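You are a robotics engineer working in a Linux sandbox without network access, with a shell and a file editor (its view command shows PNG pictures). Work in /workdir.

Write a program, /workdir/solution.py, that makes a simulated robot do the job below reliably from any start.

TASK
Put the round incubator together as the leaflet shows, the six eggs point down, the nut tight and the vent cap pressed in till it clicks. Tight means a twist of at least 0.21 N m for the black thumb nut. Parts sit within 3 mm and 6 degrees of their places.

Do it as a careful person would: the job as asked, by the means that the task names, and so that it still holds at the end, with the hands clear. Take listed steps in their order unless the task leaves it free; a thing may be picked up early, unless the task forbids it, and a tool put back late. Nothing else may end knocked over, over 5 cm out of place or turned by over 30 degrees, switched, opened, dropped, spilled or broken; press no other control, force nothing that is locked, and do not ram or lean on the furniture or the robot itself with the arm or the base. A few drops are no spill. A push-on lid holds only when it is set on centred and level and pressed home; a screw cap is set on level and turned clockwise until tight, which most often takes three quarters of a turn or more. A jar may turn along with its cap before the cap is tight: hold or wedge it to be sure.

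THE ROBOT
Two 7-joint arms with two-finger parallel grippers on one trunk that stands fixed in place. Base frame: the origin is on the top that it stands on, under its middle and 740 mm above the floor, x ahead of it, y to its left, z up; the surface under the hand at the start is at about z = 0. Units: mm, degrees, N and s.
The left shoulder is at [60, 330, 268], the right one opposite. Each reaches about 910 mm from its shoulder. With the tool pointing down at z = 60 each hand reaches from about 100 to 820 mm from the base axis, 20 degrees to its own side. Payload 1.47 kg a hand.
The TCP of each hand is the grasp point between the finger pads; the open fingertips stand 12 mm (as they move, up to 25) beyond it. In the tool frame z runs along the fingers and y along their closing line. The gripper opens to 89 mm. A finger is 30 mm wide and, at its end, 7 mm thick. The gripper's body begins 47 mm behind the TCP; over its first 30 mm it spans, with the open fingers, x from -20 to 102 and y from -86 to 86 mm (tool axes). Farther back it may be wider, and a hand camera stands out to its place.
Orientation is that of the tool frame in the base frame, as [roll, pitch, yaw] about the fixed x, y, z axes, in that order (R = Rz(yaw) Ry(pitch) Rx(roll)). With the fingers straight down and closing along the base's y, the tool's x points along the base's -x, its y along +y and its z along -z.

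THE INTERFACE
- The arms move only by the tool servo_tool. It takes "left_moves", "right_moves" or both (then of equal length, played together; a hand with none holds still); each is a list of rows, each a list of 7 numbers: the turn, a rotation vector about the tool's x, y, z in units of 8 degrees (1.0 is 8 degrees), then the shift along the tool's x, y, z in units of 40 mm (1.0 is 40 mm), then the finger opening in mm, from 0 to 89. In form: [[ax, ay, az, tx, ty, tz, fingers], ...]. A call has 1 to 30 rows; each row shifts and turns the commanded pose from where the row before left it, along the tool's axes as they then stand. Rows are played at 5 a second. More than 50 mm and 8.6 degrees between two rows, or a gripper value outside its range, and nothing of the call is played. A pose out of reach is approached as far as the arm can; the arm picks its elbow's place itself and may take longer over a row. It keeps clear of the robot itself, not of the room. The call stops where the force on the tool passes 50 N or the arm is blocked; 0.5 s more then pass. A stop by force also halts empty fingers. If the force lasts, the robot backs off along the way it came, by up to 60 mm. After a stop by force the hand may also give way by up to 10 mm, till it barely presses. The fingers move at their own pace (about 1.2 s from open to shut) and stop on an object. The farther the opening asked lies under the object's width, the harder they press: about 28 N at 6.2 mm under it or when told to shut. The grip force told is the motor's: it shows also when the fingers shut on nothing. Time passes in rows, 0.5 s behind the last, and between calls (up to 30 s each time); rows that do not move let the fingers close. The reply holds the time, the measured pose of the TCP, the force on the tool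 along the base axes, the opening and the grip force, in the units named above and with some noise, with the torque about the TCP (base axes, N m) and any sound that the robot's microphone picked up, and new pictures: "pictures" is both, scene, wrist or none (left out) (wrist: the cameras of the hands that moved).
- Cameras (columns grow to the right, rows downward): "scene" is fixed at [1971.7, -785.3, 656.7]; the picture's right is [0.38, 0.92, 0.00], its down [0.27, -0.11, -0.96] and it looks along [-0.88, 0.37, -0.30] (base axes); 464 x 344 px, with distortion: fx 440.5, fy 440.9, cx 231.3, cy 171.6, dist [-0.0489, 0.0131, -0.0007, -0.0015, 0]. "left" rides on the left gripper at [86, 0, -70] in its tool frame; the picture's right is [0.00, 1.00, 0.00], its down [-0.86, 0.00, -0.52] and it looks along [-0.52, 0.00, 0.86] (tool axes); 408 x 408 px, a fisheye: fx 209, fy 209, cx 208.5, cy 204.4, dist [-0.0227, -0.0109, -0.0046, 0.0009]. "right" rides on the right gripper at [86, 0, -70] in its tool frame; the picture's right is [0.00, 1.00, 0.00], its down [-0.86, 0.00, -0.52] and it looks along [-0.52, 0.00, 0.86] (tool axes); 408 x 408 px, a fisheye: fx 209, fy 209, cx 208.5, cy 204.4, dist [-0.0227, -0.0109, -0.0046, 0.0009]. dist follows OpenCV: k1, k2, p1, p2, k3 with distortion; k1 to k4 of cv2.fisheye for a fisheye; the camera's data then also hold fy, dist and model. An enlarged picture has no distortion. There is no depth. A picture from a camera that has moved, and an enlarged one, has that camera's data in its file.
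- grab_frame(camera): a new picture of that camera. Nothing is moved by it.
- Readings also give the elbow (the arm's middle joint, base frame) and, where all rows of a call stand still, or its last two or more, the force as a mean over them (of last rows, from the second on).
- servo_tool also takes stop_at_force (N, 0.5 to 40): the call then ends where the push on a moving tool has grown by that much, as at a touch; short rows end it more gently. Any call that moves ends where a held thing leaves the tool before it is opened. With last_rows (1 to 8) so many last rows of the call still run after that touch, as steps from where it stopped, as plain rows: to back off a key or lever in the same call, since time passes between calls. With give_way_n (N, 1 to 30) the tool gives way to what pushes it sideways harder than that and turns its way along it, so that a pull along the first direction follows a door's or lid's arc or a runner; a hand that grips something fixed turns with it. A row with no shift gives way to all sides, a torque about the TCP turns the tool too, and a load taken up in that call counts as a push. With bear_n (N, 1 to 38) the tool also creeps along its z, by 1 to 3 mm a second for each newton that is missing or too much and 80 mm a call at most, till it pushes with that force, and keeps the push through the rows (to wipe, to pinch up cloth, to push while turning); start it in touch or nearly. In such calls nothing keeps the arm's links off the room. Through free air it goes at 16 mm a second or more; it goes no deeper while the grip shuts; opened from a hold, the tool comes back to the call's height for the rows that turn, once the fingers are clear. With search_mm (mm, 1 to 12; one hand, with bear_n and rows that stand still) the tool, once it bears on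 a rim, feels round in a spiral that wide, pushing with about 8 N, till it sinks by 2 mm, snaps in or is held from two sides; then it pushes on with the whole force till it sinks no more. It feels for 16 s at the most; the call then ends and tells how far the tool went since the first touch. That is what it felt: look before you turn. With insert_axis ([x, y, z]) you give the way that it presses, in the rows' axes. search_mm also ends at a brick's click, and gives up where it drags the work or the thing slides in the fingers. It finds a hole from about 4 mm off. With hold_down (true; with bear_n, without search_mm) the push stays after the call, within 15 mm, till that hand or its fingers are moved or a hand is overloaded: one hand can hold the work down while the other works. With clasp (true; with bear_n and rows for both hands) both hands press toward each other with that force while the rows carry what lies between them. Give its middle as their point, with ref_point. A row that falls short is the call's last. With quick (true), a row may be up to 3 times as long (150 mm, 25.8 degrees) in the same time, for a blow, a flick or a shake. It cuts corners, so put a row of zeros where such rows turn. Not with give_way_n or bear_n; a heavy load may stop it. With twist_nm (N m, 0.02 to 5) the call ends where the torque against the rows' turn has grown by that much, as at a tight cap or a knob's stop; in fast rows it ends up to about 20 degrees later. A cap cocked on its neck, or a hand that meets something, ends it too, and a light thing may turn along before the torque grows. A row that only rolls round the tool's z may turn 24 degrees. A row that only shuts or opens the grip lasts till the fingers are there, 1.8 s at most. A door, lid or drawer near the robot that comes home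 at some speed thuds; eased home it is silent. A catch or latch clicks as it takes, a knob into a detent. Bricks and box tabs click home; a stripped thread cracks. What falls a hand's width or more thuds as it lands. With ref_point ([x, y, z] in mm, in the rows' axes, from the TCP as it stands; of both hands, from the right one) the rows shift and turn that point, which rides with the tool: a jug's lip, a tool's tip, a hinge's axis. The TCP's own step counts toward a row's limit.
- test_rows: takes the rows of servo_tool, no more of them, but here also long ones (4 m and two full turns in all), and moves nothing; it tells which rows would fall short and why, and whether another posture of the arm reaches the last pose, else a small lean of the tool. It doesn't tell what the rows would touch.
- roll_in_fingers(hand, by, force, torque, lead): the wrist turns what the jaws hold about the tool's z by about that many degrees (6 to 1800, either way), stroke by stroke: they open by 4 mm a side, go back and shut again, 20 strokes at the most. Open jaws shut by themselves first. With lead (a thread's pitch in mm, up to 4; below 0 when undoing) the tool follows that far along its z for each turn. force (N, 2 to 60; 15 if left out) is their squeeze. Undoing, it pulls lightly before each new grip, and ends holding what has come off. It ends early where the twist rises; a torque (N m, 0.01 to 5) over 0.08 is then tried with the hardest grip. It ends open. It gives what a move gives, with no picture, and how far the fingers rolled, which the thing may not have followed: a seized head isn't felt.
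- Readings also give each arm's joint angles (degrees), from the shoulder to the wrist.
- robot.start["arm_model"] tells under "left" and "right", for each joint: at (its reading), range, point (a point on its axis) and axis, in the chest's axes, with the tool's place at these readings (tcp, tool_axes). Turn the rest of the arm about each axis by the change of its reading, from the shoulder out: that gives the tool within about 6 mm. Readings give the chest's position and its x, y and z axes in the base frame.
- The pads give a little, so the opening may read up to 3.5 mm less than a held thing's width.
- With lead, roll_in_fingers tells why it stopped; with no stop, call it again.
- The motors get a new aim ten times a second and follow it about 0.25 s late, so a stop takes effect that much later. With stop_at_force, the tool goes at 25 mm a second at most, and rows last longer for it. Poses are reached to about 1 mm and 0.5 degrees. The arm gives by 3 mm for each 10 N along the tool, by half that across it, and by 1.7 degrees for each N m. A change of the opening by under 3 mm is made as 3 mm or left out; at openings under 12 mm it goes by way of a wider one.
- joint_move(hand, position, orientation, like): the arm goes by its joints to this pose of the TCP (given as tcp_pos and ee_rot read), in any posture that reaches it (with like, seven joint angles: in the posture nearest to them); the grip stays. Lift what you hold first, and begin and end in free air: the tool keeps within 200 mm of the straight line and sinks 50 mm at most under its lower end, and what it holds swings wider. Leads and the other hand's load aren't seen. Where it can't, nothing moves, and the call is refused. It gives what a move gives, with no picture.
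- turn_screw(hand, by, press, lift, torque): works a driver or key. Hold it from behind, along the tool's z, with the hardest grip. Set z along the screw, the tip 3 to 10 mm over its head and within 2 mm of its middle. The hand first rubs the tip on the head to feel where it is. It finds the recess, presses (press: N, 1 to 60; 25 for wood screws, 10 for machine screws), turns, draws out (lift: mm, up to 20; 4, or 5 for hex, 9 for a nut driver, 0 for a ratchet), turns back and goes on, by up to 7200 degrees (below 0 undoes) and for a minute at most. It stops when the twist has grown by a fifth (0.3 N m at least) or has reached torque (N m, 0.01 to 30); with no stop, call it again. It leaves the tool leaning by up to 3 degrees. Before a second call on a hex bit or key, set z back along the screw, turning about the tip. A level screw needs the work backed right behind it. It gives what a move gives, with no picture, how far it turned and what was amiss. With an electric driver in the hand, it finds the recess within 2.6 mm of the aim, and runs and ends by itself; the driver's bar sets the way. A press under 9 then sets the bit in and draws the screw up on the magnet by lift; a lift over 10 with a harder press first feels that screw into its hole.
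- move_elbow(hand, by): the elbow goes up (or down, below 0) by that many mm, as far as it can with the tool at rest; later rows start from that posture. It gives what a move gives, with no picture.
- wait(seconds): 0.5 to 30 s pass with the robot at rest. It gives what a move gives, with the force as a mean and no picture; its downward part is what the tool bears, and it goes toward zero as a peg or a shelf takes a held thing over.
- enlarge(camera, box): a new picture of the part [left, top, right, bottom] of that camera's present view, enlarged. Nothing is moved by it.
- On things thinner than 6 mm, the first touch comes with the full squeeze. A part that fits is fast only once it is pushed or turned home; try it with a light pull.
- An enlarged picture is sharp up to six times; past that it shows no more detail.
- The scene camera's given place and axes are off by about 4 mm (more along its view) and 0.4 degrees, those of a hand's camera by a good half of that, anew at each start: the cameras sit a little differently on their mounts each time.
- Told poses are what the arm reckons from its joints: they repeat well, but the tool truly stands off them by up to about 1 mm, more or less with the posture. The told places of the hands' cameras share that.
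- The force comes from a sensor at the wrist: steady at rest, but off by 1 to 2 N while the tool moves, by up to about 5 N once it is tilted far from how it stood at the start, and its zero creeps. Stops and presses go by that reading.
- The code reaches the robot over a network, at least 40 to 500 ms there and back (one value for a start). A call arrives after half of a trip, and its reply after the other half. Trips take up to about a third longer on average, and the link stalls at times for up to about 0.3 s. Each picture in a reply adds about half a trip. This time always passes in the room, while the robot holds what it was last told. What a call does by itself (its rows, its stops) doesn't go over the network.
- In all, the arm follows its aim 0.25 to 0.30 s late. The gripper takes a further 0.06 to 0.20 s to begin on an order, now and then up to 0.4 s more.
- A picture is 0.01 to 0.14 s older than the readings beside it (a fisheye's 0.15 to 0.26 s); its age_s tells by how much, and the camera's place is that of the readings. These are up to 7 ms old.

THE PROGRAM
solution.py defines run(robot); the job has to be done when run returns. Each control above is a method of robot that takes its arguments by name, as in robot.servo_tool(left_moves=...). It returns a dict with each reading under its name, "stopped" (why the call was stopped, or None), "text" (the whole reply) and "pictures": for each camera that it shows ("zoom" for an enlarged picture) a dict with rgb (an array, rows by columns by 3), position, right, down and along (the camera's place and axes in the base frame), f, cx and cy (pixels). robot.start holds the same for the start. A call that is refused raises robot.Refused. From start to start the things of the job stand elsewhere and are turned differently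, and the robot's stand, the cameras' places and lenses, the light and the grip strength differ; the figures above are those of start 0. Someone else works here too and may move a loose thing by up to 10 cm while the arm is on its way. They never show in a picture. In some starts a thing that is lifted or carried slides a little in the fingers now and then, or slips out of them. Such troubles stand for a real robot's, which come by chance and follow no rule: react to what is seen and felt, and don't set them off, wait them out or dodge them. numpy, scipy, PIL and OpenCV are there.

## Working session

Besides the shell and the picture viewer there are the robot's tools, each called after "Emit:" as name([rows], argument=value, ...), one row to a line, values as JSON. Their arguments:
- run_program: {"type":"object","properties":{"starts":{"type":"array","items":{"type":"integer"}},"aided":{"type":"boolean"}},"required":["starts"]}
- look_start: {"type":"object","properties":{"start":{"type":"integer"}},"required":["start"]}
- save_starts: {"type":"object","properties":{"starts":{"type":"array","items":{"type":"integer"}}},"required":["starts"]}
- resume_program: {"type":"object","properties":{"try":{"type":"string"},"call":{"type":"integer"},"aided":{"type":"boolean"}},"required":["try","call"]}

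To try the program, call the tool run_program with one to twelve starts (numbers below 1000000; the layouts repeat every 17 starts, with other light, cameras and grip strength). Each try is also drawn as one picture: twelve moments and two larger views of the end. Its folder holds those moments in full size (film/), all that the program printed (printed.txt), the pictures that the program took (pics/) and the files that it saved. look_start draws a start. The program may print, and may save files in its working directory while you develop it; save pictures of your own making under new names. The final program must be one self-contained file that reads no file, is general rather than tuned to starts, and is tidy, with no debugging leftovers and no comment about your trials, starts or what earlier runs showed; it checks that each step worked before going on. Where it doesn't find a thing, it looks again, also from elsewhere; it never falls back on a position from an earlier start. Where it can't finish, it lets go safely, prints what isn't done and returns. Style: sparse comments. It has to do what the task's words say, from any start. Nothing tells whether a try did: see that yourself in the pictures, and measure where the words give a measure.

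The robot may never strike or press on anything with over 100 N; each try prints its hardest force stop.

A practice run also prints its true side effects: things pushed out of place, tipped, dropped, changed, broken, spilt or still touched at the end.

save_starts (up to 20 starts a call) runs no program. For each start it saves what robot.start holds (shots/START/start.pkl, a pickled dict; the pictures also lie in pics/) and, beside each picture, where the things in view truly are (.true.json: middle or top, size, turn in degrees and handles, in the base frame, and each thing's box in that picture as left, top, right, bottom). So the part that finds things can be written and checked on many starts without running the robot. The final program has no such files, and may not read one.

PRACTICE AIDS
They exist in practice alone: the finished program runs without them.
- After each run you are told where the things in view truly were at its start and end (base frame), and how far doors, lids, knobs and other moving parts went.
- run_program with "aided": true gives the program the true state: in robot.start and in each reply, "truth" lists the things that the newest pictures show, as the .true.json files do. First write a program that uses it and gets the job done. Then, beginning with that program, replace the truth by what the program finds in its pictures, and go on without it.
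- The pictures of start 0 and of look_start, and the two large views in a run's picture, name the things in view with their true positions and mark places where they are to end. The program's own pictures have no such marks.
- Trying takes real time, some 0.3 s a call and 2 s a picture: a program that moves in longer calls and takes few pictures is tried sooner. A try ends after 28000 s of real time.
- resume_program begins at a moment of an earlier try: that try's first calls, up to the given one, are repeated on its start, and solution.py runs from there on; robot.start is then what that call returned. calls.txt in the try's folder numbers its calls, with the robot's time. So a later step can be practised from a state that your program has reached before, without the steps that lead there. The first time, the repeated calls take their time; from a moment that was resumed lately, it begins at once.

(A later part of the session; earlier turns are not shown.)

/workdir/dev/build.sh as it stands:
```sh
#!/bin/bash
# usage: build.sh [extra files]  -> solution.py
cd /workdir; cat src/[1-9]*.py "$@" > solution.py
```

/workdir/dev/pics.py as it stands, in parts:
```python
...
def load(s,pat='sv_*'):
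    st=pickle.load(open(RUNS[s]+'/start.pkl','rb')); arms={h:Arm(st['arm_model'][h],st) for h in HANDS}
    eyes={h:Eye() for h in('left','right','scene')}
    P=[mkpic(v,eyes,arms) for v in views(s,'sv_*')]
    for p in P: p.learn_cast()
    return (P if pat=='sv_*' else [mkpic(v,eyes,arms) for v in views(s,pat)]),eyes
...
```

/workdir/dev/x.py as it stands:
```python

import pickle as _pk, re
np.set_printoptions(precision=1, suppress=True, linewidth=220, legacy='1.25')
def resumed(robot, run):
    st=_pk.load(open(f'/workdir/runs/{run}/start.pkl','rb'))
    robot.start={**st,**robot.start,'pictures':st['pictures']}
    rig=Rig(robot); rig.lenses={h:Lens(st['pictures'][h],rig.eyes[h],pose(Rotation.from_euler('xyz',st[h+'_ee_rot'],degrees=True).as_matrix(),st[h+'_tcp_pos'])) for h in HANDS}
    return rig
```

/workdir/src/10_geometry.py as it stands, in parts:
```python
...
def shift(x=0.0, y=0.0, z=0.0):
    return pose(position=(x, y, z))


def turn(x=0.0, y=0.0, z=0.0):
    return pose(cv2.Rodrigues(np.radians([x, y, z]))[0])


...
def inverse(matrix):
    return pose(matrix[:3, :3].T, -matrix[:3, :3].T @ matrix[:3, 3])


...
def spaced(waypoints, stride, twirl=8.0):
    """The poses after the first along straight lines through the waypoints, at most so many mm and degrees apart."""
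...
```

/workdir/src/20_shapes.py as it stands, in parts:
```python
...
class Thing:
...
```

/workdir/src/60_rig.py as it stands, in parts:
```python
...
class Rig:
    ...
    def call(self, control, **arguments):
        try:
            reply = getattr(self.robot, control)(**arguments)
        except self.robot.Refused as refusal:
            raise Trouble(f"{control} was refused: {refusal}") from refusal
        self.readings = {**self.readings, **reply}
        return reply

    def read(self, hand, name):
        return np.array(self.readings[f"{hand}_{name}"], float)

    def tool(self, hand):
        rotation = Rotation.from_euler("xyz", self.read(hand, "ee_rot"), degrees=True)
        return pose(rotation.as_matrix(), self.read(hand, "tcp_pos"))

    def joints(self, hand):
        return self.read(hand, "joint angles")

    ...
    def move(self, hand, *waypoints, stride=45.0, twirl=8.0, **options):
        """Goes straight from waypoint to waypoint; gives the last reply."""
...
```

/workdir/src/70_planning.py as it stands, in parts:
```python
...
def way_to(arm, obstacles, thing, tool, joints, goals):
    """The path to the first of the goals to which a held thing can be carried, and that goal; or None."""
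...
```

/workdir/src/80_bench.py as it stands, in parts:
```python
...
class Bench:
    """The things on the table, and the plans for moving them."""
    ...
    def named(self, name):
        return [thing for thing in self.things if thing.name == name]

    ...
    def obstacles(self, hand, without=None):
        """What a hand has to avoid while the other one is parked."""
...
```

Emit:
run_program(starts=[3,5,8,12,14,15,16], aided=true)

```text
start 3: the program ran to its end; ended at 815 s after 415 calls; force stops 0; side effects: none; picture: runs/041_start3/film.png
truly, at the start (base frame, mm): round incubator base middle [430.0, 53.0, 46.0], turned -180.0 degrees; water pot middle [610.0, 189.0, 13.0], turned 73.0 degrees; water pot middle [825.0, 29.0, 13.0], turned -91.0 degrees; water pot middle [756.0, 196.0, 13.0], turned -143.0 degrees; egg carousel middle [649.0, 7.0, 17.0], turned -177.0 degrees; hatching egg middle [318.0, 234.0, 27.0], turned 72.0 degrees; hatching egg middle [415.0, 214.0, 27.0], turned 38.0 degrees; hatching egg middle [226.0, 311.0, 27.0], turned -21.0 degrees; hatching egg middle [367.0, -99.0, 27.0], turned -168.0 degrees; hatching egg middle [247.0, 216.0, 27.0], turned 28.0 degrees; hatching egg middle [50.0, 98.0, 27.0], turned -168.0 degrees; clear dome middle [210.0, -90.0, 48.0], turned -180.0 degrees; black thumb nut middle [786.0, -63.0, 9.0], turned 159.0 degrees; vent cap middle [469.0, -155.0, 13.0], turned 9.0 degrees; leaflet middle [404.0, -305.0, 133.0], turned -178.0 degrees; hatching egg holder middle [195.0, 100.0, 13.0], turned 180.0 degrees
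truly, at the end (base frame, mm): round incubator base middle [430.0, 53.0, 46.0], turned 180.0 degrees; water pot middle [475.0, 19.0, 27.0], turned 58.0 degrees; water pot middle [385.0, 18.0, 27.0], turned -61.0 degrees; egg carousel middle [430.0, 45.0, 59.0], turned 180.0 degrees; hatching egg middle [460.0, 95.0, 73.0], turned 101.0 degrees; hatching egg middle [402.0, 95.0, 73.0], turned 23.0 degrees; hatching egg middle [372.0, 45.0, 73.0], turned -126.0 degrees; hatching egg middle [401.0, -4.0, 73.0], turned -153.0 degrees; hatching egg middle [489.0, 45.0, 73.0], turned 28.0 degrees; hatching egg middle [459.0, -5.0, 73.0], turned -169.0 degrees; clear dome middle [430.0, 46.0, 96.0], turned 165.0 degrees; black thumb nut middle [430.0, 45.0, 85.0], turned -175.0 degrees; vent cap middle [430.0, 46.0, 146.0], turned 24.0 degrees; leaflet middle [404.0, -305.0, 133.0], turned -178.0 degrees
the left hand did not get through: out of reach
[ 0.    0.   -0.03  0.08 -0.08  0.19  0.2   0.27  0.2   0.28  0.4   0.29  0.42]
The incubator is put together.

start 5: the program ran to its end; ended at 954 s after 449 calls; force stops 0; side effects: none; picture: runs/041_start5/film.png
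truly, at the start (base frame, mm): round incubator base middle [480.0, 53.0, 46.0], turned -180.0 degrees; water pot middle [357.0, 218.0, 13.0], turned -73.0 degrees; water pot middle [572.0, 261.0, 13.0], turned -156.0 degrees; water pot middle [746.0, 133.0, 13.0], turned 8.0 degrees; egg carousel middle [823.0, -28.0, 17.0], turned -67.0 degrees; hatching egg middle [459.0, -96.0, 27.0], turned 11.0 degrees; hatching egg middle [475.0, 278.0, 27.0], turned -92.0 degrees; hatching egg middle [224.0, 338.0, 27.0], turned 115.0 degrees; hatching egg middle [306.0, 129.0, 31.0], turned -179.0 degrees; hatching egg middle [131.0, 141.0, 27.0], turned 84.0 degrees; hatching egg middle [403.0, 292.0, 27.0], turned 27.0 degrees; clear dome middle [250.0, -95.0, 48.0], turned 172.0 degrees; black thumb nut middle [848.0, 125.0, 9.0], turned 61.0 degrees; vent cap middle [647.0, 156.0, 13.0], turned 19.0 degrees; leaflet middle [590.0, -253.0, 133.0], turned 180.0 degrees; hatching egg holder middle [240.0, 95.0, 13.0], turned -179.0 degrees
truly, at the end (base frame, mm): round incubator base middle [480.0, 53.0, 46.0], turned 180.0 degrees; egg carousel middle [480.0, 45.0, 59.0], turned -60.0 degrees; hatching egg middle [452.0, -5.0, 73.0], turned 11.0 degrees; hatching egg middle [510.0, 95.0, 73.0], turned -78.0 degrees; hatching egg middle [510.0, -5.0, 73.0], turned 130.0 degrees; hatching egg middle [423.0, 46.0, 73.0], turned 179.0 degrees; hatching egg middle [452.0, 95.0, 73.0], turned -154.0 degrees; hatching egg middle [539.0, 45.0, 73.0], turned -4.0 degrees; clear dome middle [480.0, 46.0, 96.0], turned 174.0 degrees; black thumb nut middle [480.0, 45.0, 85.0], turned 32.0 degrees; vent cap middle [480.0, 46.0, 146.0], turned 4.0 degrees; leaflet middle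 [590.0, -253.0, 133.0], turned 180.0 degrees
[ 0.    0.   -0.03 -0.06 -0.01  0.3   0.2   0.28  0.3   0.32  0.29  0.29  0.22  0.19  0.15  0.15  0.1   0.2   0.39]
The incubator is put together.

start 8: the program ran to its end; ended at 1014 s after 433 calls; force stops 0; side effects: none; picture: runs/041_start8/film.png
truly, at the start (base frame, mm): round incubator base middle [410.0, 20.0, 46.0], turned 86.0 degrees; water pot middle [12.0, -164.0, 13.0], turned 162.0 degrees; water pot middle [231.0, -306.0, 13.0], turned -97.0 degrees; water pot middle [322.0, -151.0, 13.0], turned 56.0 degrees; egg carousel middle [165.0, -74.0, 17.0], turned -2.0 degrees; hatching egg middle [476.0, -328.0, 27.0], turned 84.0 degrees; hatching egg middle [592.0, -292.0, 27.0], turned -116.0 degrees; hatching egg middle [702.0, -244.0, 27.0], turned -74.0 degrees; hatching egg middle [465.0, -152.0, 27.0], turned 20.0 degrees; hatching egg middle [392.0, -158.0, 27.0], turned -15.0 degrees; hatching egg middle [829.0, -134.0, 27.0], turned -122.0 degrees; clear dome middle [662.0, 84.0, 48.0], turned -4.0 degrees; black thumb nut middle [69.0, 196.0, 9.0], turned -127.0 degrees; vent cap middle [43.0, -236.0, 13.0], turned 63.0 degrees; leaflet middle [452.0, 305.0, 133.0], turned -1.0 degrees; hatching egg holder middle [655.0, -100.0, 13.0], turned 0.0 degrees
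truly, at the end (base frame, mm): round incubator base middle [410.0, 20.0, 46.0], turned 86.0 degrees; water pot middle [454.0, 16.0, 27.0], turned -101.0 degrees; water pot middle [373.0, -22.0, 27.0], turned 66.0 degrees; egg carousel middle [402.0, 21.0, 59.0], turned -35.0 degrees; hatching egg middle [350.0, -4.0, 73.0], turned 79.0 degrees; hatching egg middle [455.0, 46.0, 73.0], turned -61.0 degrees; hatching egg middle [355.0, 54.0, 73.0], turned 11.0 degrees; hatching egg middle [450.0, -13.0, 73.0], turned -1.0 degrees; hatching egg middle [397.0, -37.0, 73.0], turned -5.0 degrees; hatching egg middle [408.0, 78.0, 73.0], turned -156.0 degrees; clear dome middle [402.0, 19.0, 96.0], turned -24.0 degrees; black thumb nut middle [402.0, 21.0, 85.0], turned -129.0 degrees; vent cap middle [402.0, 19.0, 146.0], turned 57.0 degrees; leaflet middle [452.0, 305.0, 133.0], turned -1.0 degrees
the right arm cannot go the planned way
the right arm cannot go the planned way
the right arm cannot go the planned way
the right arm cannot go the planned way
the right arm cannot go the planned way
the right arm cannot go the planned way
[ 0.    0.   -0.13 -0.14 -0.09  0.23  0.25  0.31  0.37  0.31  0.38]
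The incubator is put together.

start 12: the program ran to its end; ended at 941 s after 530 calls; force stops 0; side effects: none; picture: runs/041_start12/film.png
truly, at the start (base frame, mm): round incubator base middle [480.0, 53.0, 46.0], turned -180.0 degrees; water pot middle [713.0, 205.0, 13.0], turned -124.0 degrees; water pot middle [844.0, 64.0, 13.0], turned -106.0 degrees; water pot middle [912.0, 165.0, 13.0], turned -39.0 degrees; egg carousel middle [687.0, -21.0, 17.0], turned 91.0 degrees; hatching egg middle [394.0, 226.0, 27.0], turned -177.0 degrees; hatching egg middle [417.0, -132.0, 27.0], turned -41.0 degrees; hatching egg middle [150.0, 68.0, 31.0], turned 174.0 degrees; hatching egg middle [469.0, 219.0, 27.0], turned -76.0 degrees; hatching egg middle [500.0, -136.0, 27.0], turned -101.0 degrees; hatching egg middle [301.0, 267.0, 21.0], turned 97.0 degrees; clear dome middle [260.0, -90.0, 48.0], turned -180.0 degrees; black thumb nut middle [681.0, 310.0, 9.0], turned -74.0 degrees; vent cap middle [802.0, -194.0, 13.0], turned -138.0 degrees; leaflet middle [472.0, -308.0, 133.0], turned -178.0 degrees; hatching egg holder middle [219.0, 95.0, 13.0], turned 174.0 degrees
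truly, at the end (base frame, mm): round incubator base middle [479.0, 52.0, 46.0], turned 179.0 degrees; egg carousel middle [480.0, 44.0, 59.0], turned 119.0 degrees; hatching egg middle [510.0, 94.0, 73.0], turned -179.0 degrees; hatching egg middle [538.0, 44.0, 73.0], turned -44.0 degrees; hatching egg middle [421.0, 45.0, 73.0], turned 173.0 degrees; hatching egg middle [451.0, 96.0, 73.0], turned -92.0 degrees; hatching egg middle [451.0, -5.0, 73.0], turned -101.0 degrees; hatching egg middle [301.0, 267.0, 21.0], turned 97.0 degrees; clear dome middle [260.0, -90.0, 48.0], turned -180.0 degrees; black thumb nut middle [479.0, 44.0, 85.0], turned -113.0 degrees; vent cap middle [802.0, -194.0, 13.0], turned -138.0 degrees; leaflet middle [472.0, -308.0, 133.0], turned -178.0 degrees
the pot is not where it was expected
[ 0.    0.   -0.03  0.13 -0.07  0.18  0.32  0.37]
the egg is not where it was expected
the egg is not where it was expected
the egg is not where it was expected
the egg is not where it was expected
the egg is not where it was expected
the egg is not where it was expected
the egg is not where it was expected
the egg is not where it was expected
the egg is not where it was expected
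the egg is not where it was expected
the egg is not where it was expected
the egg is not where it was expected
the egg is not where it was expected
the egg is not where it was expected
the egg is not where it was expected
the egg is not where it was expected
no way to take the egg was found
no way to take the egg was found
no way to take the egg was found
no way to take the egg was found
no way to take the egg was found
no way to take the egg was found
no way to take the egg was found
no way to take the egg was found
no way to take the egg was found
no way to take the egg was found
Not done: put the eggs in; put the dome on; put the cap in; press the cap home

start 14: the program ran to its end; ended at 1060 s after 487 calls; force stops 0; side effects: none; picture: runs/041_start14/film.png
truly, at the start (base frame, mm): round incubator base middle [434.0, -70.0, 46.0], turned 5.0 degrees; water pot middle [491.0, 131.0, 13.0], turned -173.0 degrees; water pot middle [599.0, 183.0, 13.0], turned -166.0 degrees; water pot middle [616.0, 275.0, 13.0], turned 119.0 degrees; egg carousel middle [656.0, -2.0, 17.0], turned 175.0 degrees; hatching egg middle [268.0, 65.0, 31.0], turned -178.0 degrees; hatching egg middle [41.0, 211.0, 27.0], turned 174.0 degrees; hatching egg middle [374.0, 202.0, 27.0], turned -66.0 degrees; hatching egg middle [274.0, 318.0, 27.0], turned -12.0 degrees; hatching egg middle [287.0, 253.0, 27.0], turned 0.0 degrees; hatching egg middle [134.0, 127.0, 31.0], turned -178.0 degrees; clear dome middle [183.0, -95.0, 48.0], turned 176.0 degrees; black thumb nut middle [785.0, -102.0, 9.0], turned -121.0 degrees; vent cap middle [857.0, 108.0, 13.0], turned -104.0 degrees; leaflet middle [430.0, -319.0, 133.0], turned -180.0 degrees;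 hatching egg holder middle [201.0, 96.0, 13.0], turned -178.0 degrees
truly, at the end (base frame, mm): round incubator base middle [428.0, -72.0, 46.0], turned 7.0 degrees; water pot middle [380.0, -43.0, 27.0], turned 180.0 degrees; egg carousel middle [427.0, -64.0, 59.0], turned -173.0 degrees; hatching egg middle [393.0, -18.0, 73.0], turned -173.0 degrees; hatching egg middle [462.0, -110.0, 73.0], turned -105.0 degrees; hatching egg middle [485.0, -57.0, 73.0], turned -88.0 degrees; hatching egg middle [450.0, -10.0, 73.0], turned -21.0 degrees; hatching egg middle [369.0, -70.0, 73.0], turned 52.0 degrees; hatching egg middle [405.0, -118.0, 73.0], turned -172.0 degrees; clear dome middle [427.0, -63.0, 96.0], turned 153.0 degrees; black thumb nut middle [427.0, -64.0, 85.0], turned -112.0 degrees; vent cap middle [427.0, -63.0, 146.0], turned -127.0 degrees; leaflet middle [430.0, -319.0, 133.0], turned -180.0 degrees
the base is not where it was expected
[0.   0.   0.02 0.02 0.06 0.2  0.23 0.25 0.31 0.38 0.32 0.36]
the right arm cannot go the planned way
the right arm cannot go the planned way
the right arm cannot go the planned way
The incubator is put together.

start 15: the program ran to its end; ended at 880 s after 400 calls; force stops 1, the hardest at 50 N; side effects: none; picture: runs/041_start15/film.png
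truly, at the start (base frame, mm): round incubator base middle [466.0, 203.0, 46.0], turned 1.0 degrees; water pot middle [525.0, -12.0, 13.0], turned 52.0 degrees; water pot middle [638.0, 282.0, 13.0], turned -96.0 degrees; water pot middle [871.0, -24.0, 13.0], turned -97.0 degrees; egg carousel middle [676.0, 25.0, 17.0], turned -178.0 degrees; hatching egg middle [311.0, 67.0, 31.0], turned -180.0 degrees; hatching egg middle [415.0, 9.0, 27.0], turned 22.0 degrees; hatching egg middle [99.0, 185.0, 27.0], turned 47.0 degrees; hatching egg middle [245.0, 67.0, 31.0], turned 105.0 degrees; hatching egg middle [314.0, 279.0, 27.0], turned -127.0 degrees; hatching egg middle [228.0, 254.0, 27.0], turned -145.0 degrees; clear dome middle [260.0, -90.0, 48.0], turned -180.0 degrees; black thumb nut middle [730.0, 317.0, 9.0], turned -148.0 degrees; vent cap middle [860.0, 96.0, 13.0], turned -151.0 degrees; leaflet middle [390.0, -307.0, 133.0], turned -178.0 degrees; hatching egg holder middle [245.0, 100.0, 13.0], turned 180.0 degrees
truly, at the end (base frame, mm): round incubator base middle [410.0, 242.0, 46.0], turned 10.0 degrees; egg carousel middle [408.0, 250.0, 59.0], turned -170.0 degrees; hatching egg middle [388.0, 195.0, 73.0], turned 160.0 degrees; hatching egg middle [446.0, 204.0, 73.0], turned 45.0 degrees; hatching egg middle [429.0, 303.0, 73.0], turned -4.0 degrees; hatching egg middle [371.0, 294.0, 73.0], turned 84.0 degrees; hatching egg middle [358.0, 380.0, 21.0], turned 143.0 degrees; hatching egg middle [352.0, 240.0, 73.0], turned -138.0 degrees; clear dome middle [260.0, -90.0, 48.0], turned -180.0 degrees; black thumb nut middle [408.0, 250.0, 85.0], turned 177.0 degrees; vent cap middle [860.0, 96.0, 13.0], turned -151.0 degrees; leaflet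 middle [390.0, -307.0, 133.0], turned -178.0 degrees
the carousel does not sit in the fingers as it should
the left hand did not get through: stopped in row 19 (left hand): the force on the tool passed its limit at 50 N (the readings are from after the stop); the commanded pose is now the measured one
the base is not where it was expected
[ 0.    0.    0.12 -0.06 -0.01  0.26  0.29  0.35  0.42]
no way to take the egg was found
no way to take the egg was found
no way to take the egg was found
no way to take the egg was found
no way to take the egg was found
no way to take the egg was found
no way to take the egg was found
no way to take the egg was found
no way to take the egg was found
no way to take the egg was found
no way to take the egg was found
no way to take the egg was found
no way to take the egg was found
no way to take the egg was found
no way to take the egg was found
no way to take the egg was found
no way to take the egg was found
no way to take the egg was found
no way to take the egg was found
no way to take the egg was found
no way to take the egg was found
no way to take the egg was found
no way to take the egg was found
no way to take the egg was found
no way to take the egg was found
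no way to take the egg was found
no way to take the egg was found
no way to take the egg was found
no way to take the egg was found
no way to take the egg was found
Not done: put the eggs in; put the dome on; put the cap in; press the cap home

start 16: the program ran to its end; ended at 968 s after 598 calls; force stops 0; side effects: none; picture: runs/041_start16/film.png
truly, at the start (base frame, mm): round incubator base middle [330.0, -193.0, 46.0], turned -45.0 degrees; water pot middle [156.0, -253.0, 13.0], turned -33.0 degrees; water pot middle [376.0, -25.0, 13.0], turned -66.0 degrees; water pot middle [120.0, 198.0, 13.0], turned -36.0 degrees; egg carousel middle [233.0, 57.0, 17.0], turned -66.0 degrees; hatching egg middle [480.0, -59.0, 27.0], turned 146.0 degrees; hatching egg middle [618.0, -511.0, 27.0], turned -119.0 degrees; hatching egg middle [247.0, -384.0, 27.0], turned 120.0 degrees; hatching egg middle [403.0, -604.0, 27.0], turned -24.0 degrees; hatching egg middle [491.0, -149.0, 27.0], turned 43.0 degrees; hatching egg middle [341.0, -445.0, 27.0], turned 24.0 degrees; clear dome middle [587.0, -247.0, 48.0], turned -45.0 degrees; black thumb nut middle [114.0, -108.0, 9.0], turned 79.0 degrees; vent cap middle [35.0, -176.0, 13.0], turned -62.0 degrees; leaflet middle [589.0, 47.0, 133.0], turned -44.0 degrees; hatching egg holder middle [463.0, -392.0, 13.0], turned -45.0 degrees
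truly, at the end (base frame, mm): round incubator base middle [332.0, -191.0, 46.0], turned -45.0 degrees; egg carousel middle [337.0, -186.0, 59.0], turned -105.0 degrees; hatching egg middle [322.0, -241.0, 73.0], turned 146.0 degrees; hatching egg middle [297.0, -145.0, 73.0], turned -74.0 degrees; hatching egg middle [282.0, -201.0, 73.0], turned 120.0 degrees; hatching egg middle [379.0, -226.0, 73.0], turned 49.0 degrees; hatching egg middle [394.0, -171.0, 73.0], turned 73.0 degrees; hatching egg middle [353.0, -130.0, 73.0], turned -7.0 degrees; clear dome middle [336.0, -186.0, 96.0], turned -45.0 degrees; black thumb nut middle [337.0, -186.0, 85.0], turned 25.0 degrees; vent cap middle [336.0, -186.0, 146.0], turned 140.0 degrees; hatching egg holder middle [463.0, -392.0, 13.0], turned -45.0 degrees
the pot did not go in
the base is not where it was expected
[ 0.    0.    0.01 -0.04  0.07  0.19  0.21  0.25  0.3   0.37  0.38]
no way onward with the cap was found
no way onward with the cap was found
The incubator is put together.
```

```bash
cd /workdir; awk '/PLAN carousel/{f=1} f' runs/041_start15/log.txt | cut -c1-260 | head -40; grep -n 'PLAN egg' runs/041_start15/log.txt | cut -c1-200; tail -40 runs/041_start15/log.txt | grep -v 'no way' | cut -c1-250
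```

```text
 262.3 #155 PLAN carousel left [677.1  25.7   0. ] tilt 0.0 yaw 1.9 lean 12 heading -28 -> [465.5 210.5  42. ] tilt 0.0 yaw 1.0 final
 277.6 #160   examine carousel 0.93 [676.2  24.5   0. ] tilt 0.0 yaw 1.8 moved [-0.86 -1.22  0.  ]
 282.7 #163   measure carousel [0.94 0.94] [676.3  24.3   0. ] tilt 0.0 yaw 1.8 moved [ 0.08 -0.16  0.  ]
 285.5 #164   take True 29.7 27.1
 289.9 #165       truth round incubator base [415.0, 241.0, 46.0] tilt 0 yaw 10.0
 289.9 #165       truth water pot [424.0, 197.0, 27.0] tilt 0 yaw 16.0
 289.9 #165       truth water pot [366.0, 266.0, 27.0] tilt 0 yaw -103.0
 289.9 #165       truth water pot [455.0, 281.0, 27.0] tilt 0 yaw -23.0
 289.9 #165       truth egg carousel [489.0, 201.0, 127.0] tilt 89 yaw -121.0
 289.9 #165       truth hatching egg [281.0, 289.0, 21.0] tilt 73 yaw -107.0
 291.2 #166       truth round incubator base [411.0, 242.0, 46.0] tilt 0 yaw 9.0
 291.2 #166       truth water pot [419.0, 198.0, 27.0] tilt 0 yaw 16.0
 291.2 #166       truth water pot [362.0, 268.0, 27.0] tilt 0 yaw -104.0
 291.2 #166       truth water pot [451.0, 282.0, 27.0] tilt 0 yaw -23.0
 291.2 #166       truth egg carousel [486.0, 200.0, 127.0] tilt 88 yaw -123.0
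 291.2 #166       truth hatching egg [280.0, 289.0, 21.0] tilt 80 yaw -105.0
 292.5 #167       truth hatching egg [278.0, 290.0, 21.0] tilt 84 yaw -105.0
 292.5 #168   hold [0.07 0.13] [0. 0. 0. 0. 0. 0.] width 29.7
 292.5 #168 !! mount the carousel does not sit in the fingers as it should
 292.5 #168   ONWARD [580. -40.   0.] tilt 0.0 yaw 0.0 relay
 302.9 #169     servo_tool {} stopped: stopped in row 19 (left hand): the force on the tool passed its limit at 50 N (the readings are from after the stop) heard: None
 302.9 #169       truth egg carousel [596.0, 3.0, 17.0] tilt 0 yaw 178.0
 304.2 #170     servo_tool {'stop_at_force': 3} stopped: stopped in row 2 (left hand): touch heard: None
 314.3 #176   examine carousel 0.77 [597.8   3.    0. ] tilt 0.0 yaw -2.3 moved [ 0.   -0.01  0.  ]
 314.3 #176   find_on_table carousel True [597.8   3.    0. ] tilt 0.0 yaw -2.3
 314.3 #176   find_again carousel [597.8   3.    0. ] tilt 0.0 yaw -2.3
 314.3 #176 PLAN carousel left [597.8   3.    0. ] tilt 0.0 yaw -2.3 lean 0 heading -32 -> [465.5 210.5  42. ] tilt 0.0 yaw 1.0 final
 323.8 #180   examine carousel 0.95 [596.1   2.2   0. ] tilt 0.0 yaw -2.3 moved [-1.61 -0.72  0.  ]
 328.9 #183   measure carousel [0.94 0.94] [596.2   2.2   0. ] tilt 0.0 yaw -2.3 moved [ 0.03 -0.09  0.  ]
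 331.7 #184   take True 29.7 27.4
 336.1 #185       truth egg carousel [465.0, 211.0, 116.0] tilt 0 yaw -179.0
 336.1 #186   hold [0.92] [ 0.17  1.01  0.    0.   -0.1   0.02] width 29.7
 336.1 #187   measure FAILED base [0.18 0.48]
 336.1 #188   find_base False [465.5 210.5   0. ] tilt 0.0 yaw -89.0
 336.1 #188 !! mount the base is not where it was expected
 336.1 #188   ONWARD [580. -40.   0.] tilt 0.0 yaw 0.0 relay
 348.5 #189       truth egg carousel [582.0, -39.0, 64.0] tilt 0 yaw -180.0
 348.5 #190   hold [0.94] [ 0.01 -0.4   0.    0.    0.08  0.03] width 29.7
 350.4 #191       truth egg carousel [579.0, -38.0, 63.0] tilt 0 yaw -180.0
 356.0 #194       truth egg carousel [579.0, -39.0, 21.0] tilt 0 yaw -180.0
137: 695.4 #291 PLAN egg left [228.7 254.8   0. ] tilt 0.0 yaw 0.0 lean 24 heading -45 -> [352.4 239.4  46. ] tilt 0.0 yaw 9.4 final
149: 726.0 #311 PLAN egg left [309.1  63.9   3.8] tilt 7.8 yaw -0.5 lean 8 heading -45 -> [388.1 194.2  46. ] tilt 0.0 yaw -20.5 final
162: 756.0 #331 PLAN egg left [415.5   8.7   0. ] tilt 0.0 yaw 0.0 lean 0 heading -45 -> [445.2 203.7  46. ] tilt 0.0 yaw 24.4 final
174: 791.0 #352 PLAN egg left [237.4  68.4   4. ] tilt 14.5 yaw 0.3 lean 3 heading -15 -> [428.8 302.8  46. ] tilt 0.0 yaw 24.4 final
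177: 800.0 #357 PLAN egg left [243.9  65.7   3.8] tilt 2.4 yaw 0.2 lean 2 heading -60 -> [371.6 293.3  46. ] tilt 0.0 yaw -20.6 final
190: 831.0 #376 PLAN egg left [ 99.5 185.9   0. ] tilt 0.0 yaw 0.0 lean 24 heading -75 -> [428.8 302.7  46. ] tilt 0.0 yaw -50.6 final
 854.6 #386       truth hatching egg [358.0, 380.0, 21.0] tilt 84 yaw 143.0
 855.8 #387       truth hatching egg [429.0, 304.0, 106.0] tilt 0 yaw -5.0
 855.8 #388   hold [0.78] [-0.15 -0.83  0.07 -0.   -0.25 -0.  ] width 41.6
 855.8 #389   measure carousel [0.88 0.88] [408.4 248.3  42. ] tilt 0.0 yaw 9.4 moved [ 0.07 -0.08  0.  ]
 860.3 #391       truth hatching egg [428.0, 303.0, 89.0] tilt 0 yaw -4.0
 866.4 #395     servo_tool {'stop_at_force': 3} stopped: stopped in row 7 (left hand): touch heard: None
 866.4 #395       truth hatching egg [429.0, 303.0, 74.0] tilt 0 yaw -4.0
 866.4 #395   lower [0.32 0.25 1.31] [ 0.1 -0.2  0.3]
 869.3 #398   measure egg [0.94 0.94] [429.4 303.8  46. ] tilt 2.8 yaw -50.6 moved [0.28 0.89 0.03]
 879.6 #400 END real 1308
```

```bash
cd /workdir; grep -E 'stock|refined' runs/041_start12/log.txt | cut -c1-500 | head -4; awk '/PLAN egg/{n++} n>=6' runs/041_start12/log.txt | cut -c1-230 | head -50
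```

```text
  43.0 #41 stock [('base', [479.0, 47.0], 0), ('carousel', [688.0, -20.0], 0), ('dome', [259.0, -88.0], 0), ('holder', [217.0, 95.0], 0), ('pot', [840.0, 63.0], 0), ('pot', [908.0, 162.0], 0), ('pot', [712.0, 202.0], 0), ('cap', [801.0, -190.0], 0), ('nut', [679.0, 310.0], 0), ('egg', [417.0, -130.0], 0), ('egg', [500.0, -134.0], 0), ('egg', [468.0, 221.0], 0), ('egg', [396.0, 226.0], 0), ('egg', [150.0, 71.0], 0), ('egg', [302.0, 266.0], 0)] [ 472.2 -304.6   -0. ] tilt 0.5 yaw -178.0
  86.3 #69 refined [('base', [480.0, 44.0], 0), ('carousel', [686.0, -23.0], 0), ('dome', [259.0, -89.0], 0), ('holder', [217.0, 95.0], 0), ('pot', [840.0, 62.0], 0), ('pot', [908.0, 161.0], 0), ('pot', [711.0, 202.0], 0), ('cap', [801.0, -191.0], 0), ('nut', [680.0, 309.0], 0), ('egg', [416.0, -132.0], 0), ('egg', [499.0, -135.0], 0), ('egg', [469.0, 219.0], 0), ('egg', [395.0, 225.0], 0), ('egg', [152.0, 65.0], 9), ('egg', [328.0, 271.0], 84)] [ 471.4 -305.3    2.2] tilt 0.5 yaw -178.0
 651.0 #348 PLAN egg left [152.   67.    3.7] tilt 2.9 yaw 0.6 lean 3 heading -74 -> [421.6  44.4  46. ] tilt 0.0 yaw -0.7 final
 653.7 #351   examine egg 0.86 [151.9  67.    3.6] tilt 3.2 yaw 0.6 moved [-0.04  0.05 -0.08]
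 657.8 #354   measure egg [0.83 0.83] [151.9  68.2   3.6] tilt 3.2 yaw 0.6 moved [-0.02  1.13  0.  ]
 660.0 #355   take True 41.2 20.1
 664.8 #356       truth hatching egg [421.0, 48.0, 104.0] tilt 3 yaw 174.0
 664.8 #357   hold [0.74 0.74] [-0.06  0.45 -0.   -0.   -0.15 -0.  ] width 41.2
 664.8 #358   measure carousel [0.83 0.83] [479.5  43.5  42. ] tilt 0.0 yaw -0.7 moved [-0.09 -0.17  0.  ]
 666.4 #359       truth hatching egg [422.0, 44.0, 105.0] tilt 3 yaw 173.0
 667.8 #360       truth hatching egg [422.0, 46.0, 89.0] tilt 3 yaw 173.0
 673.1 #364     servo_tool {'stop_at_force': 3} stopped: stopped in row 8 (left hand): touch heard: None
 673.1 #364       truth hatching egg [422.0, 45.0, 74.0] tilt 3 yaw 173.0
 673.1 #364   lower [ 0.35 -0.5  -0.05] [-0.2  0.   0. ]
 674.4 #365       truth hatching egg [421.0, 45.0, 73.0] tilt 0 yaw 173.0
 675.6 #367   measure egg [0.84 0.84] [424.5  43.4  46.1] tilt 4.9 yaw -0.8 moved [ 2.66 -0.29  0.1 ]
 675.6 #367 PLAN egg left [328.2 271.2  18.2] tilt 84.0 yaw -76.9 lean 6 heading 9 -> [367.2 257.3  18.2] tilt 84.0 yaw -91.9 relay
 682.7 #372   examine egg 0.47 [328.2 269.2  18.2] tilt 84.0 yaw -79.6 moved [-0.02 -2.09  0.  ]
 682.7 #372 !! take the egg is not where it was expected
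 689.5 #376   examine egg 0.64 [330.1 268.2  18.2] tilt 84.0 yaw -58.4 moved [29.12  0.09 18.24]
 689.5 #376   find_on_table egg True [330.1 268.2  18.2] tilt 84.0 yaw -58.4
 689.5 #376   find_again egg [330.1 268.2  18.2] tilt 84.0 yaw -58.4
 689.5 #376 PLAN egg right [330.1 268.2  18.2] tilt 84.0 yaw -58.4 lean 0 heading 1 -> [393.2 243.9  18.2] tilt 84.0 yaw 1.6 relay
 696.6 #381   examine egg 0.44 [326.4 269.3  18.2] tilt 84.0 yaw -56.7 moved [-3.66  1.08  0.  ]
 696.6 #381 !! take the egg is not where it was expected
 703.5 #385   examine egg 0.63 [327.6 269.7  18.2] tilt 84.0 yaw -74.5 moved [27.18  3.42 18.24]
 703.5 #385   find_on_table egg True [327.6 269.7  18.2] tilt 84.0 yaw -74.5
 703.5 #385   find_again egg [327.6 269.7  18.2] tilt 84.0 yaw -74.5
 703.5 #385 PLAN egg right [327.6 269.7  18.2] tilt 84.0 yaw -74.5 lean 0 heading -177 -> [367.5 195.7  18.2] tilt 84.0 yaw 165.5 relay
 711.8 #389   examine egg 0.49 [325.8 268.8  18.2] tilt 84.0 yaw -75.3 moved [-1.79 -0.82  0.  ]
 711.8 #389 !! take the egg is not where it was expected
 718.6 #393   examine egg 0.67 [294.2 263.7   0. ] tilt 0.0 yaw 0.0 moved [0.01 0.01 0.  ]
 718.6 #393   find_on_table egg True [294.2 263.7   0. ] tilt 0.0 yaw 0.0
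 718.6 #393   find_again egg [294.2 263.7   0. ] tilt 0.0 yaw 0.0
 718.6 #393 PLAN egg left [294.2 263.7   0. ] tilt 0.0 yaw 0.0 lean 0 heading -15 -> [507.9  -7.1  46. ] tilt 0.0 yaw 29.3 final
 728.2 #398   examine egg 0.48 [328.9 267.8  18.2] tilt 84.0 yaw -75.5 moved [34.73  4.02 18.24]
 728.2 #398 !! take the egg is not where it was expected
 735.4 #402   examine egg 0.6 [276.3 270.8  18.2] tilt 84.0 yaw 77.8 moved [-24.94   3.09  18.24]
 735.4 #402   find_on_table egg True [276.3 270.8  18.2] tilt 84.0 yaw 77.8
 735.4 #402   find_again egg [276.3 270.8  18.2] tilt 84.0 yaw 77.8
 735.4 #402 PLAN egg left [276.3 270.8  18.2] tilt 84.0 yaw 77.8 lean 30 heading -7 -> [340. 240.   0.] tilt 0.0 yaw -30.0 relay
 741.4 #406   examine egg 0.52 [329.6 267.7  18.2] tilt 84.0 yaw 97.6 moved [53.32 -3.08  0.  ]
 741.4 #406 !! take the egg is not where it was expected
 748.3 #410   examine egg 0.67 [273.4 264.   18.2] tilt 84.0 yaw -77.9 moved [-29.44  -2.38  18.24]
 748.3 #410   find_on_table egg True [273.4 264.   18.2] tilt 84.0 yaw -77.9
 748.3 #410   find_again egg [273.4 264.   18.2] tilt 84.0 yaw -77.9
 748.3 #410 PLAN egg left [273.4 264.   18.2] tilt 84.0 yaw -77.9 lean 30 heading 7 -> [340. 240.   0.] tilt 0.0 yaw 0.0 relay
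 753.6 #414   examine egg 0.55 [329.4 269.3  18.2] tilt 84.0 yaw -88.2 moved [56.06  5.32  0.  ]
 753.6 #414   take False 60.1 0.1
 753.6 #414 PLAN egg left [329.4 269.3  18.2] tilt 84.0 yaw -88.2 lean 6 heading 7 -> [367.  256.1  18.2] tilt 84.0 yaw -103.2 relay
 756.5 #417   examine egg 0.5 [328.5 269.1  18.2] tilt 84.0 yaw -89.0 moved [-0.92 -0.23  0.  ]
 756.5 #417 !! take the egg is not where it was expected
```

```bash
cd /workdir; sed -n 163,170p runs/041_start15/calls.txt | cut -c1-900; cat dev/rp.py; cat dev/a6.py
```

```text
163 283.0 s enlarge
164 285.5 s servo_tool
165 289.9 s servo_tool
166 291.2 s servo_tool
167 292.5 s servo_tool
168 292.8 s enlarge
169 302.9 s servo_tool
170 304.2 s servo_tool
"""replay helpers for runs with dbg logging"""
from pics import *
import re,sys
class Run:
    def __init__(s,d):
        s.d=d if d.startswith('/') else '/workdir/runs/'+d
        s.start=pickle.load(open(s.d+'/start.pkl','rb')); s.arms={h:Arm(s.start['arm_model'][h],s.start) for h in HANDS}
        s.eyes={h:Eye() for h in('left','right','scene')}; s.log=open(s.d+'/log.txt').read()
        for h,m in re.findall(r'calibrate (\w+) [\d.]+ \[([^\]]*)\]',s.log): s.eyes[h].mount=np.array(m.split(),float)
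        s.nums=sorted(int(f[-8:-4]) for f in glob.glob(s.d+'/p[0-9]*.pkl'))
        for n in s.nums[:12]:
            p=s.pic(n)
            if p.wide: p.learn_cast()
    def raw(s,n): return pickle.load(open(f'{s.d}/p{n:04d}.pkl','rb'))
    def pic(s,n):
        v=s.raw(n); st=v['state']; h=v['hand']
        if v.get('dist') is not None: return mkpic(v,s.eyes,s.arms)
        p=Picture(v,s.eyes[h],tool_of(st,h)); p.name=v['name']; p.hide_gripper(tool_of(st,h),st[h+'_gripper_width']); return p
    def truth(s,n,name=None): return [t for t in s.raw(n)['state'].get('truth',[]) if name is None or name in t['name']]
def ctx(R,n):
    c=pickle.load(open(f'{R.d}/c{n:04d}.pkl','rb')); c['things']=[Thing(a,b,s) for a,b,s in c['things']]; return c
def cases(R):
    out=[]
    for f in sorted(glob.glob(R.d+'/c[0-9]*.pkl')):
        n=int(f[-8:-4]); c=ctx(R,n); c['n']=n; out.append(c)
    return out
NAMES={v:k for k,v in SHORT.items()}
def true_thing(R,n,name,near):
    L=[t for t in R.truth(n) if t['name']==NAMES[name]]
    if not L: return None
    t=min(L,key=lambda t:norm(np.array(t['centre'])-near[:3,3])); c=np.array(t['centre'],float)
    h={'pot':12.5,'egg':27.2,'carousel':17,'nut':9,'dome':47.5,'cap':13,'base':46}[name]
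    if name=='base': return Thing(name,shift(*(c[:2]-polar(8,t['yaw']-90)[:2]))@turn(z=t['yaw']-90)),t
    return Thing(name,shift(*c)@turn(z=t['yaw'])@shift(z=-h)),t
def sheet(items,cols=4,size=480,out='/tmp/a.png'):
    ims=[]
    for p,things,label in items:
        im=overlay(p,things); cv2.putText(im,label,(8,30),0,1.0,(0,255,0),2); ims.append(im)
    grid(ims,cols,size,out)
from rp import *
items=[]
def cpic(R,c):
    p=R.pic(c['n']); p.eye=Eye(c['mount'],p.eye.casts); t=min([x for x in c['things'] if x.name==c['name']],key=lambda x:norm(x.pose[:3,3]-c['pose'][:3,3]))
    b=Bench(None); b.things=c['things']; t.pose=c['pose']; p.blockers=b.blockers(t); return p,t
if __name__=='__main__':
  for d,ns in (('020_start0',(101,139,192,200,215,224,246,283,311,320,430,437)),):
    R=Run(d)
    for n in ns:
        if n==101: p=R.pic(102); t=Thing('base',shift(369.2,-61.8)@turn(z=-90.3)); c=dict(name='base',why='cal')
        else: c=ctx(R,n); c['n']=n; p,t=cpic(R,c)
        m=fit(t,[p],freedoms(2,2,1,yaw=1),(3,2,1.5,1,.7))
        items.append((p,[t],f"{d[-1]} {n} {c['name']} {m:.2f}"))
  sheet(items,4,500)
```

View /workdir/runs/041_start15/film.png

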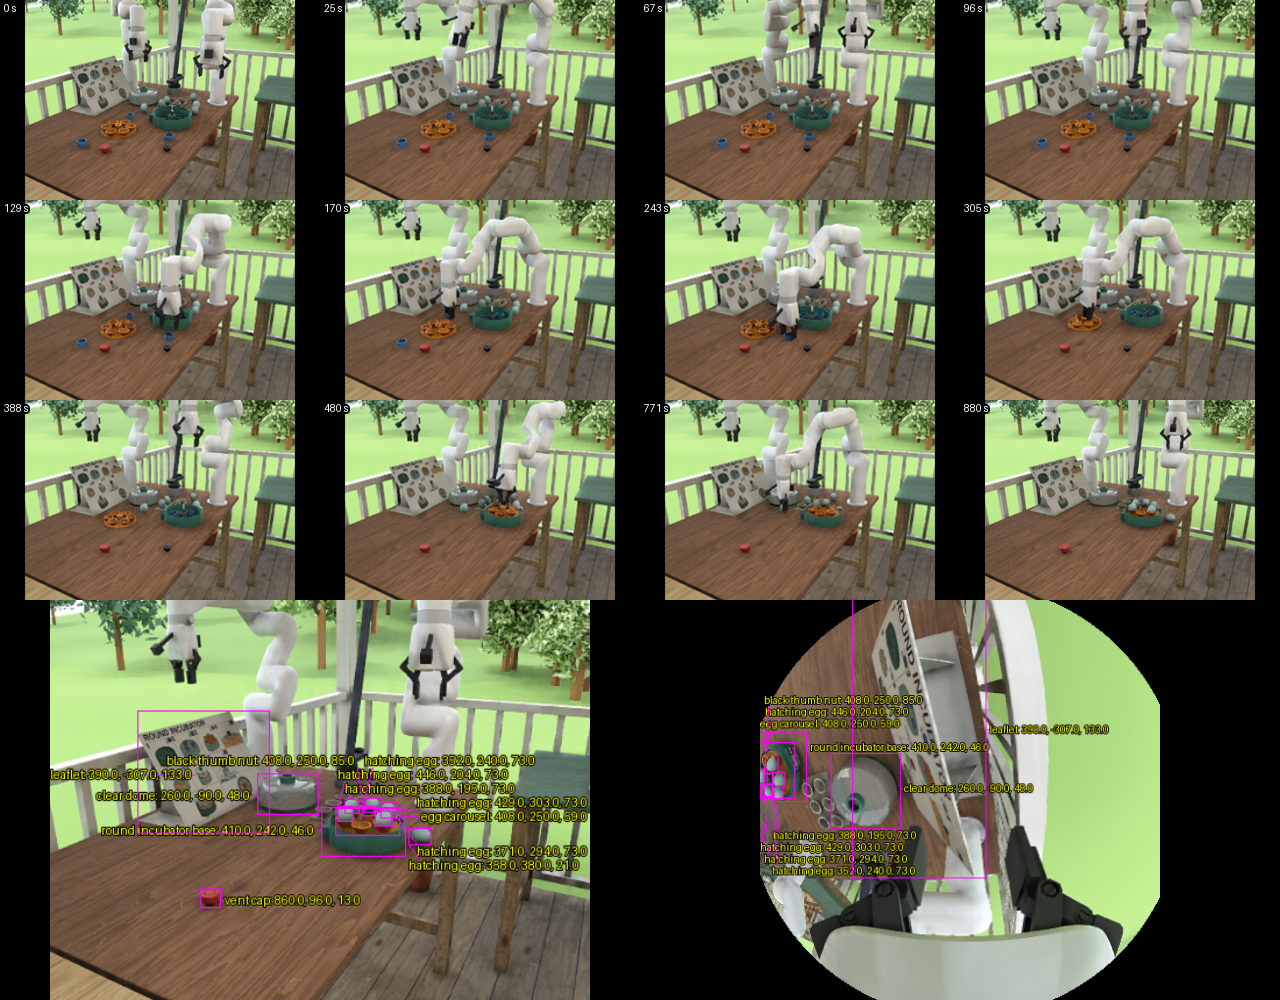

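```bash
cd /workdir; cat > dev/e17.py <<'E'

def run(robot):
    rig=resumed(robot,'041_start15'); rig.opening['left']=23
    c=_pk.load(open('/workdir/runs/041_start15/c0163.pkl','rb'))
    b=Bench(rig); b.things=[Thing(*x) for x in c['things']]
    t=b.named('carousel')[0]; hand='left'
    goal=shift(465.5,210.5,42)@turn(z=1)
    path,_=way_to(rig.arms[hand],b.obstacles(hand,t),t,rig.tool(hand),rig.joints(hand),[goal])
    held=inverse(rig.tool(hand))@t.pose
    P=spaced([rig.tool(hand),*path],30)
    print(len(P)); print(np.array([(p@held)[:3,3] for p in P]).round().astype(int).tolist())
    for i in range(0,len(P),3):
        r=rig.move(hand,*P[i:i+3],stride=31)
        r=rig.call('grab_frame',camera='scene')
        T={x['name']:x for x in r['truth']}
        print((rig.tool(hand)@held)[:3,3],T['egg carousel']['centre'],T['egg carousel']['tilt'],T['round incubator base']['centre'],rig.read(hand,'wrist_force'))
E
dev/build.sh dev/x.py dev/e17.py; grep -c . runs/041_start15/calls.txt
```

```text
400
```

Emit:
resume_program(try="041_start15", call=164, aided=true)

```text
start 15: the program ran to its end; ended at 303 s after 12 calls; force stops 0; side effects: ri wheel is still touched; picture: runs/042_start15/film.png
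truly, at the start (base frame, mm): round incubator base middle [466.0, 203.0, 46.0], turned 1.0 degrees; water pot middle [525.0, -12.0, 13.0], turned 52.0 degrees; water pot middle [638.0, 282.0, 13.0], turned -96.0 degrees; water pot middle [871.0, -24.0, 13.0], turned -97.0 degrees; egg carousel middle [676.0, 25.0, 17.0], turned -178.0 degrees; hatching egg middle [311.0, 67.0, 31.0], turned -180.0 degrees; hatching egg middle [415.0, 9.0, 27.0], turned 22.0 degrees; hatching egg middle [99.0, 185.0, 27.0], turned 47.0 degrees; hatching egg middle [245.0, 67.0, 31.0], turned 105.0 degrees; hatching egg middle [314.0, 279.0, 27.0], turned -127.0 degrees; hatching egg middle [228.0, 254.0, 27.0], turned -145.0 degrees; clear dome middle [260.0, -90.0, 48.0], turned -180.0 degrees; black thumb nut middle [730.0, 317.0, 9.0], turned -148.0 degrees; vent cap middle [860.0, 96.0, 13.0], turned -151.0 degrees; leaflet middle [390.0, -307.0, 133.0], turned -178.0 degrees; hatching egg holder middle [245.0, 100.0, 13.0], turned 180.0 degrees
truly, at the end (base frame, mm): round incubator base middle [406.0, 246.0, 46.0], turned 13.0 degrees; water pot middle [417.0, 203.0, 27.0], turned 20.0 degrees; water pot middle [355.0, 268.0, 27.0], turned -99.0 degrees; water pot middle [443.0, 289.0, 27.0], turned -19.0 degrees; egg carousel middle [485.0, 201.0, 127.0], turned -130.0 degrees; hatching egg middle [311.0, 67.0, 31.0], turned -180.0 degrees; hatching egg middle [415.0, 9.0, 27.0], turned 22.0 degrees; hatching egg middle [99.0, 185.0, 27.0], turned 47.0 degrees; hatching egg middle [245.0, 67.0, 31.0], turned 105.0 degrees; hatching egg middle [278.0, 292.0, 21.0], turned -104.0 degrees; hatching egg middle [228.0, 254.0, 27.0], turned -145.0 degrees; clear dome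 middle [260.0, -90.0, 48.0], turned -180.0 degrees; black thumb nut middle [730.0, 317.0, 9.0], turned -148.0 degrees; vent cap middle [860.0, 96.0, 13.0], turned -151.0 degrees; hatching egg holder middle [245.0, 100.0, 13.0], turned 180.0 degrees; leaflet middle [390.0, -307.0, 133.0], turned -178.0 degrees
17
[[676, 24, 8], [660, 39, 8], [645, 54, 8], [630, 69, 8], [623, 69, 36], [616, 69, 64], [601, 84, 64], [586, 99, 64], [571, 114, 64], [556, 129, 72], [548, 137, 86], [541, 144, 100], [526, 159, 100], [511, 174, 100], [496, 189, 100], [480, 204, 100], [465, 210, 100]]
[645.7  54.7   8.3] [645.0, 54.0, 17.0] 0 [466.0, 203.0, 46.0] [0.2 0.4 0. ]
[616.   69.6  63.6] [616.0, 69.0, 72.0] 0 [466.0, 203.0, 46.0] [ 0.1  0.3 -1.4]
[575.4 110.4  69.2] [580.0, 106.0, 80.0] 22 [453.0, 215.0, 46.0] [ 6.5 -4.2  2. ]
[535.7 147.7  94.8] [546.0, 141.0, 108.0] 44 [431.0, 230.0, 46.0] [ 0.5 -0.2 -1.4]
[498.1 186.7 106.1] [511.0, 178.0, 127.0] 80 [431.0, 230.0, 46.0] [ 2.  -3.5  4.3]
[471.9 210.6 105.4] [485.0, 201.0, 127.0] 83 [406.0, 246.0, 46.0] [ 8.1 -2.7  6.9]
```

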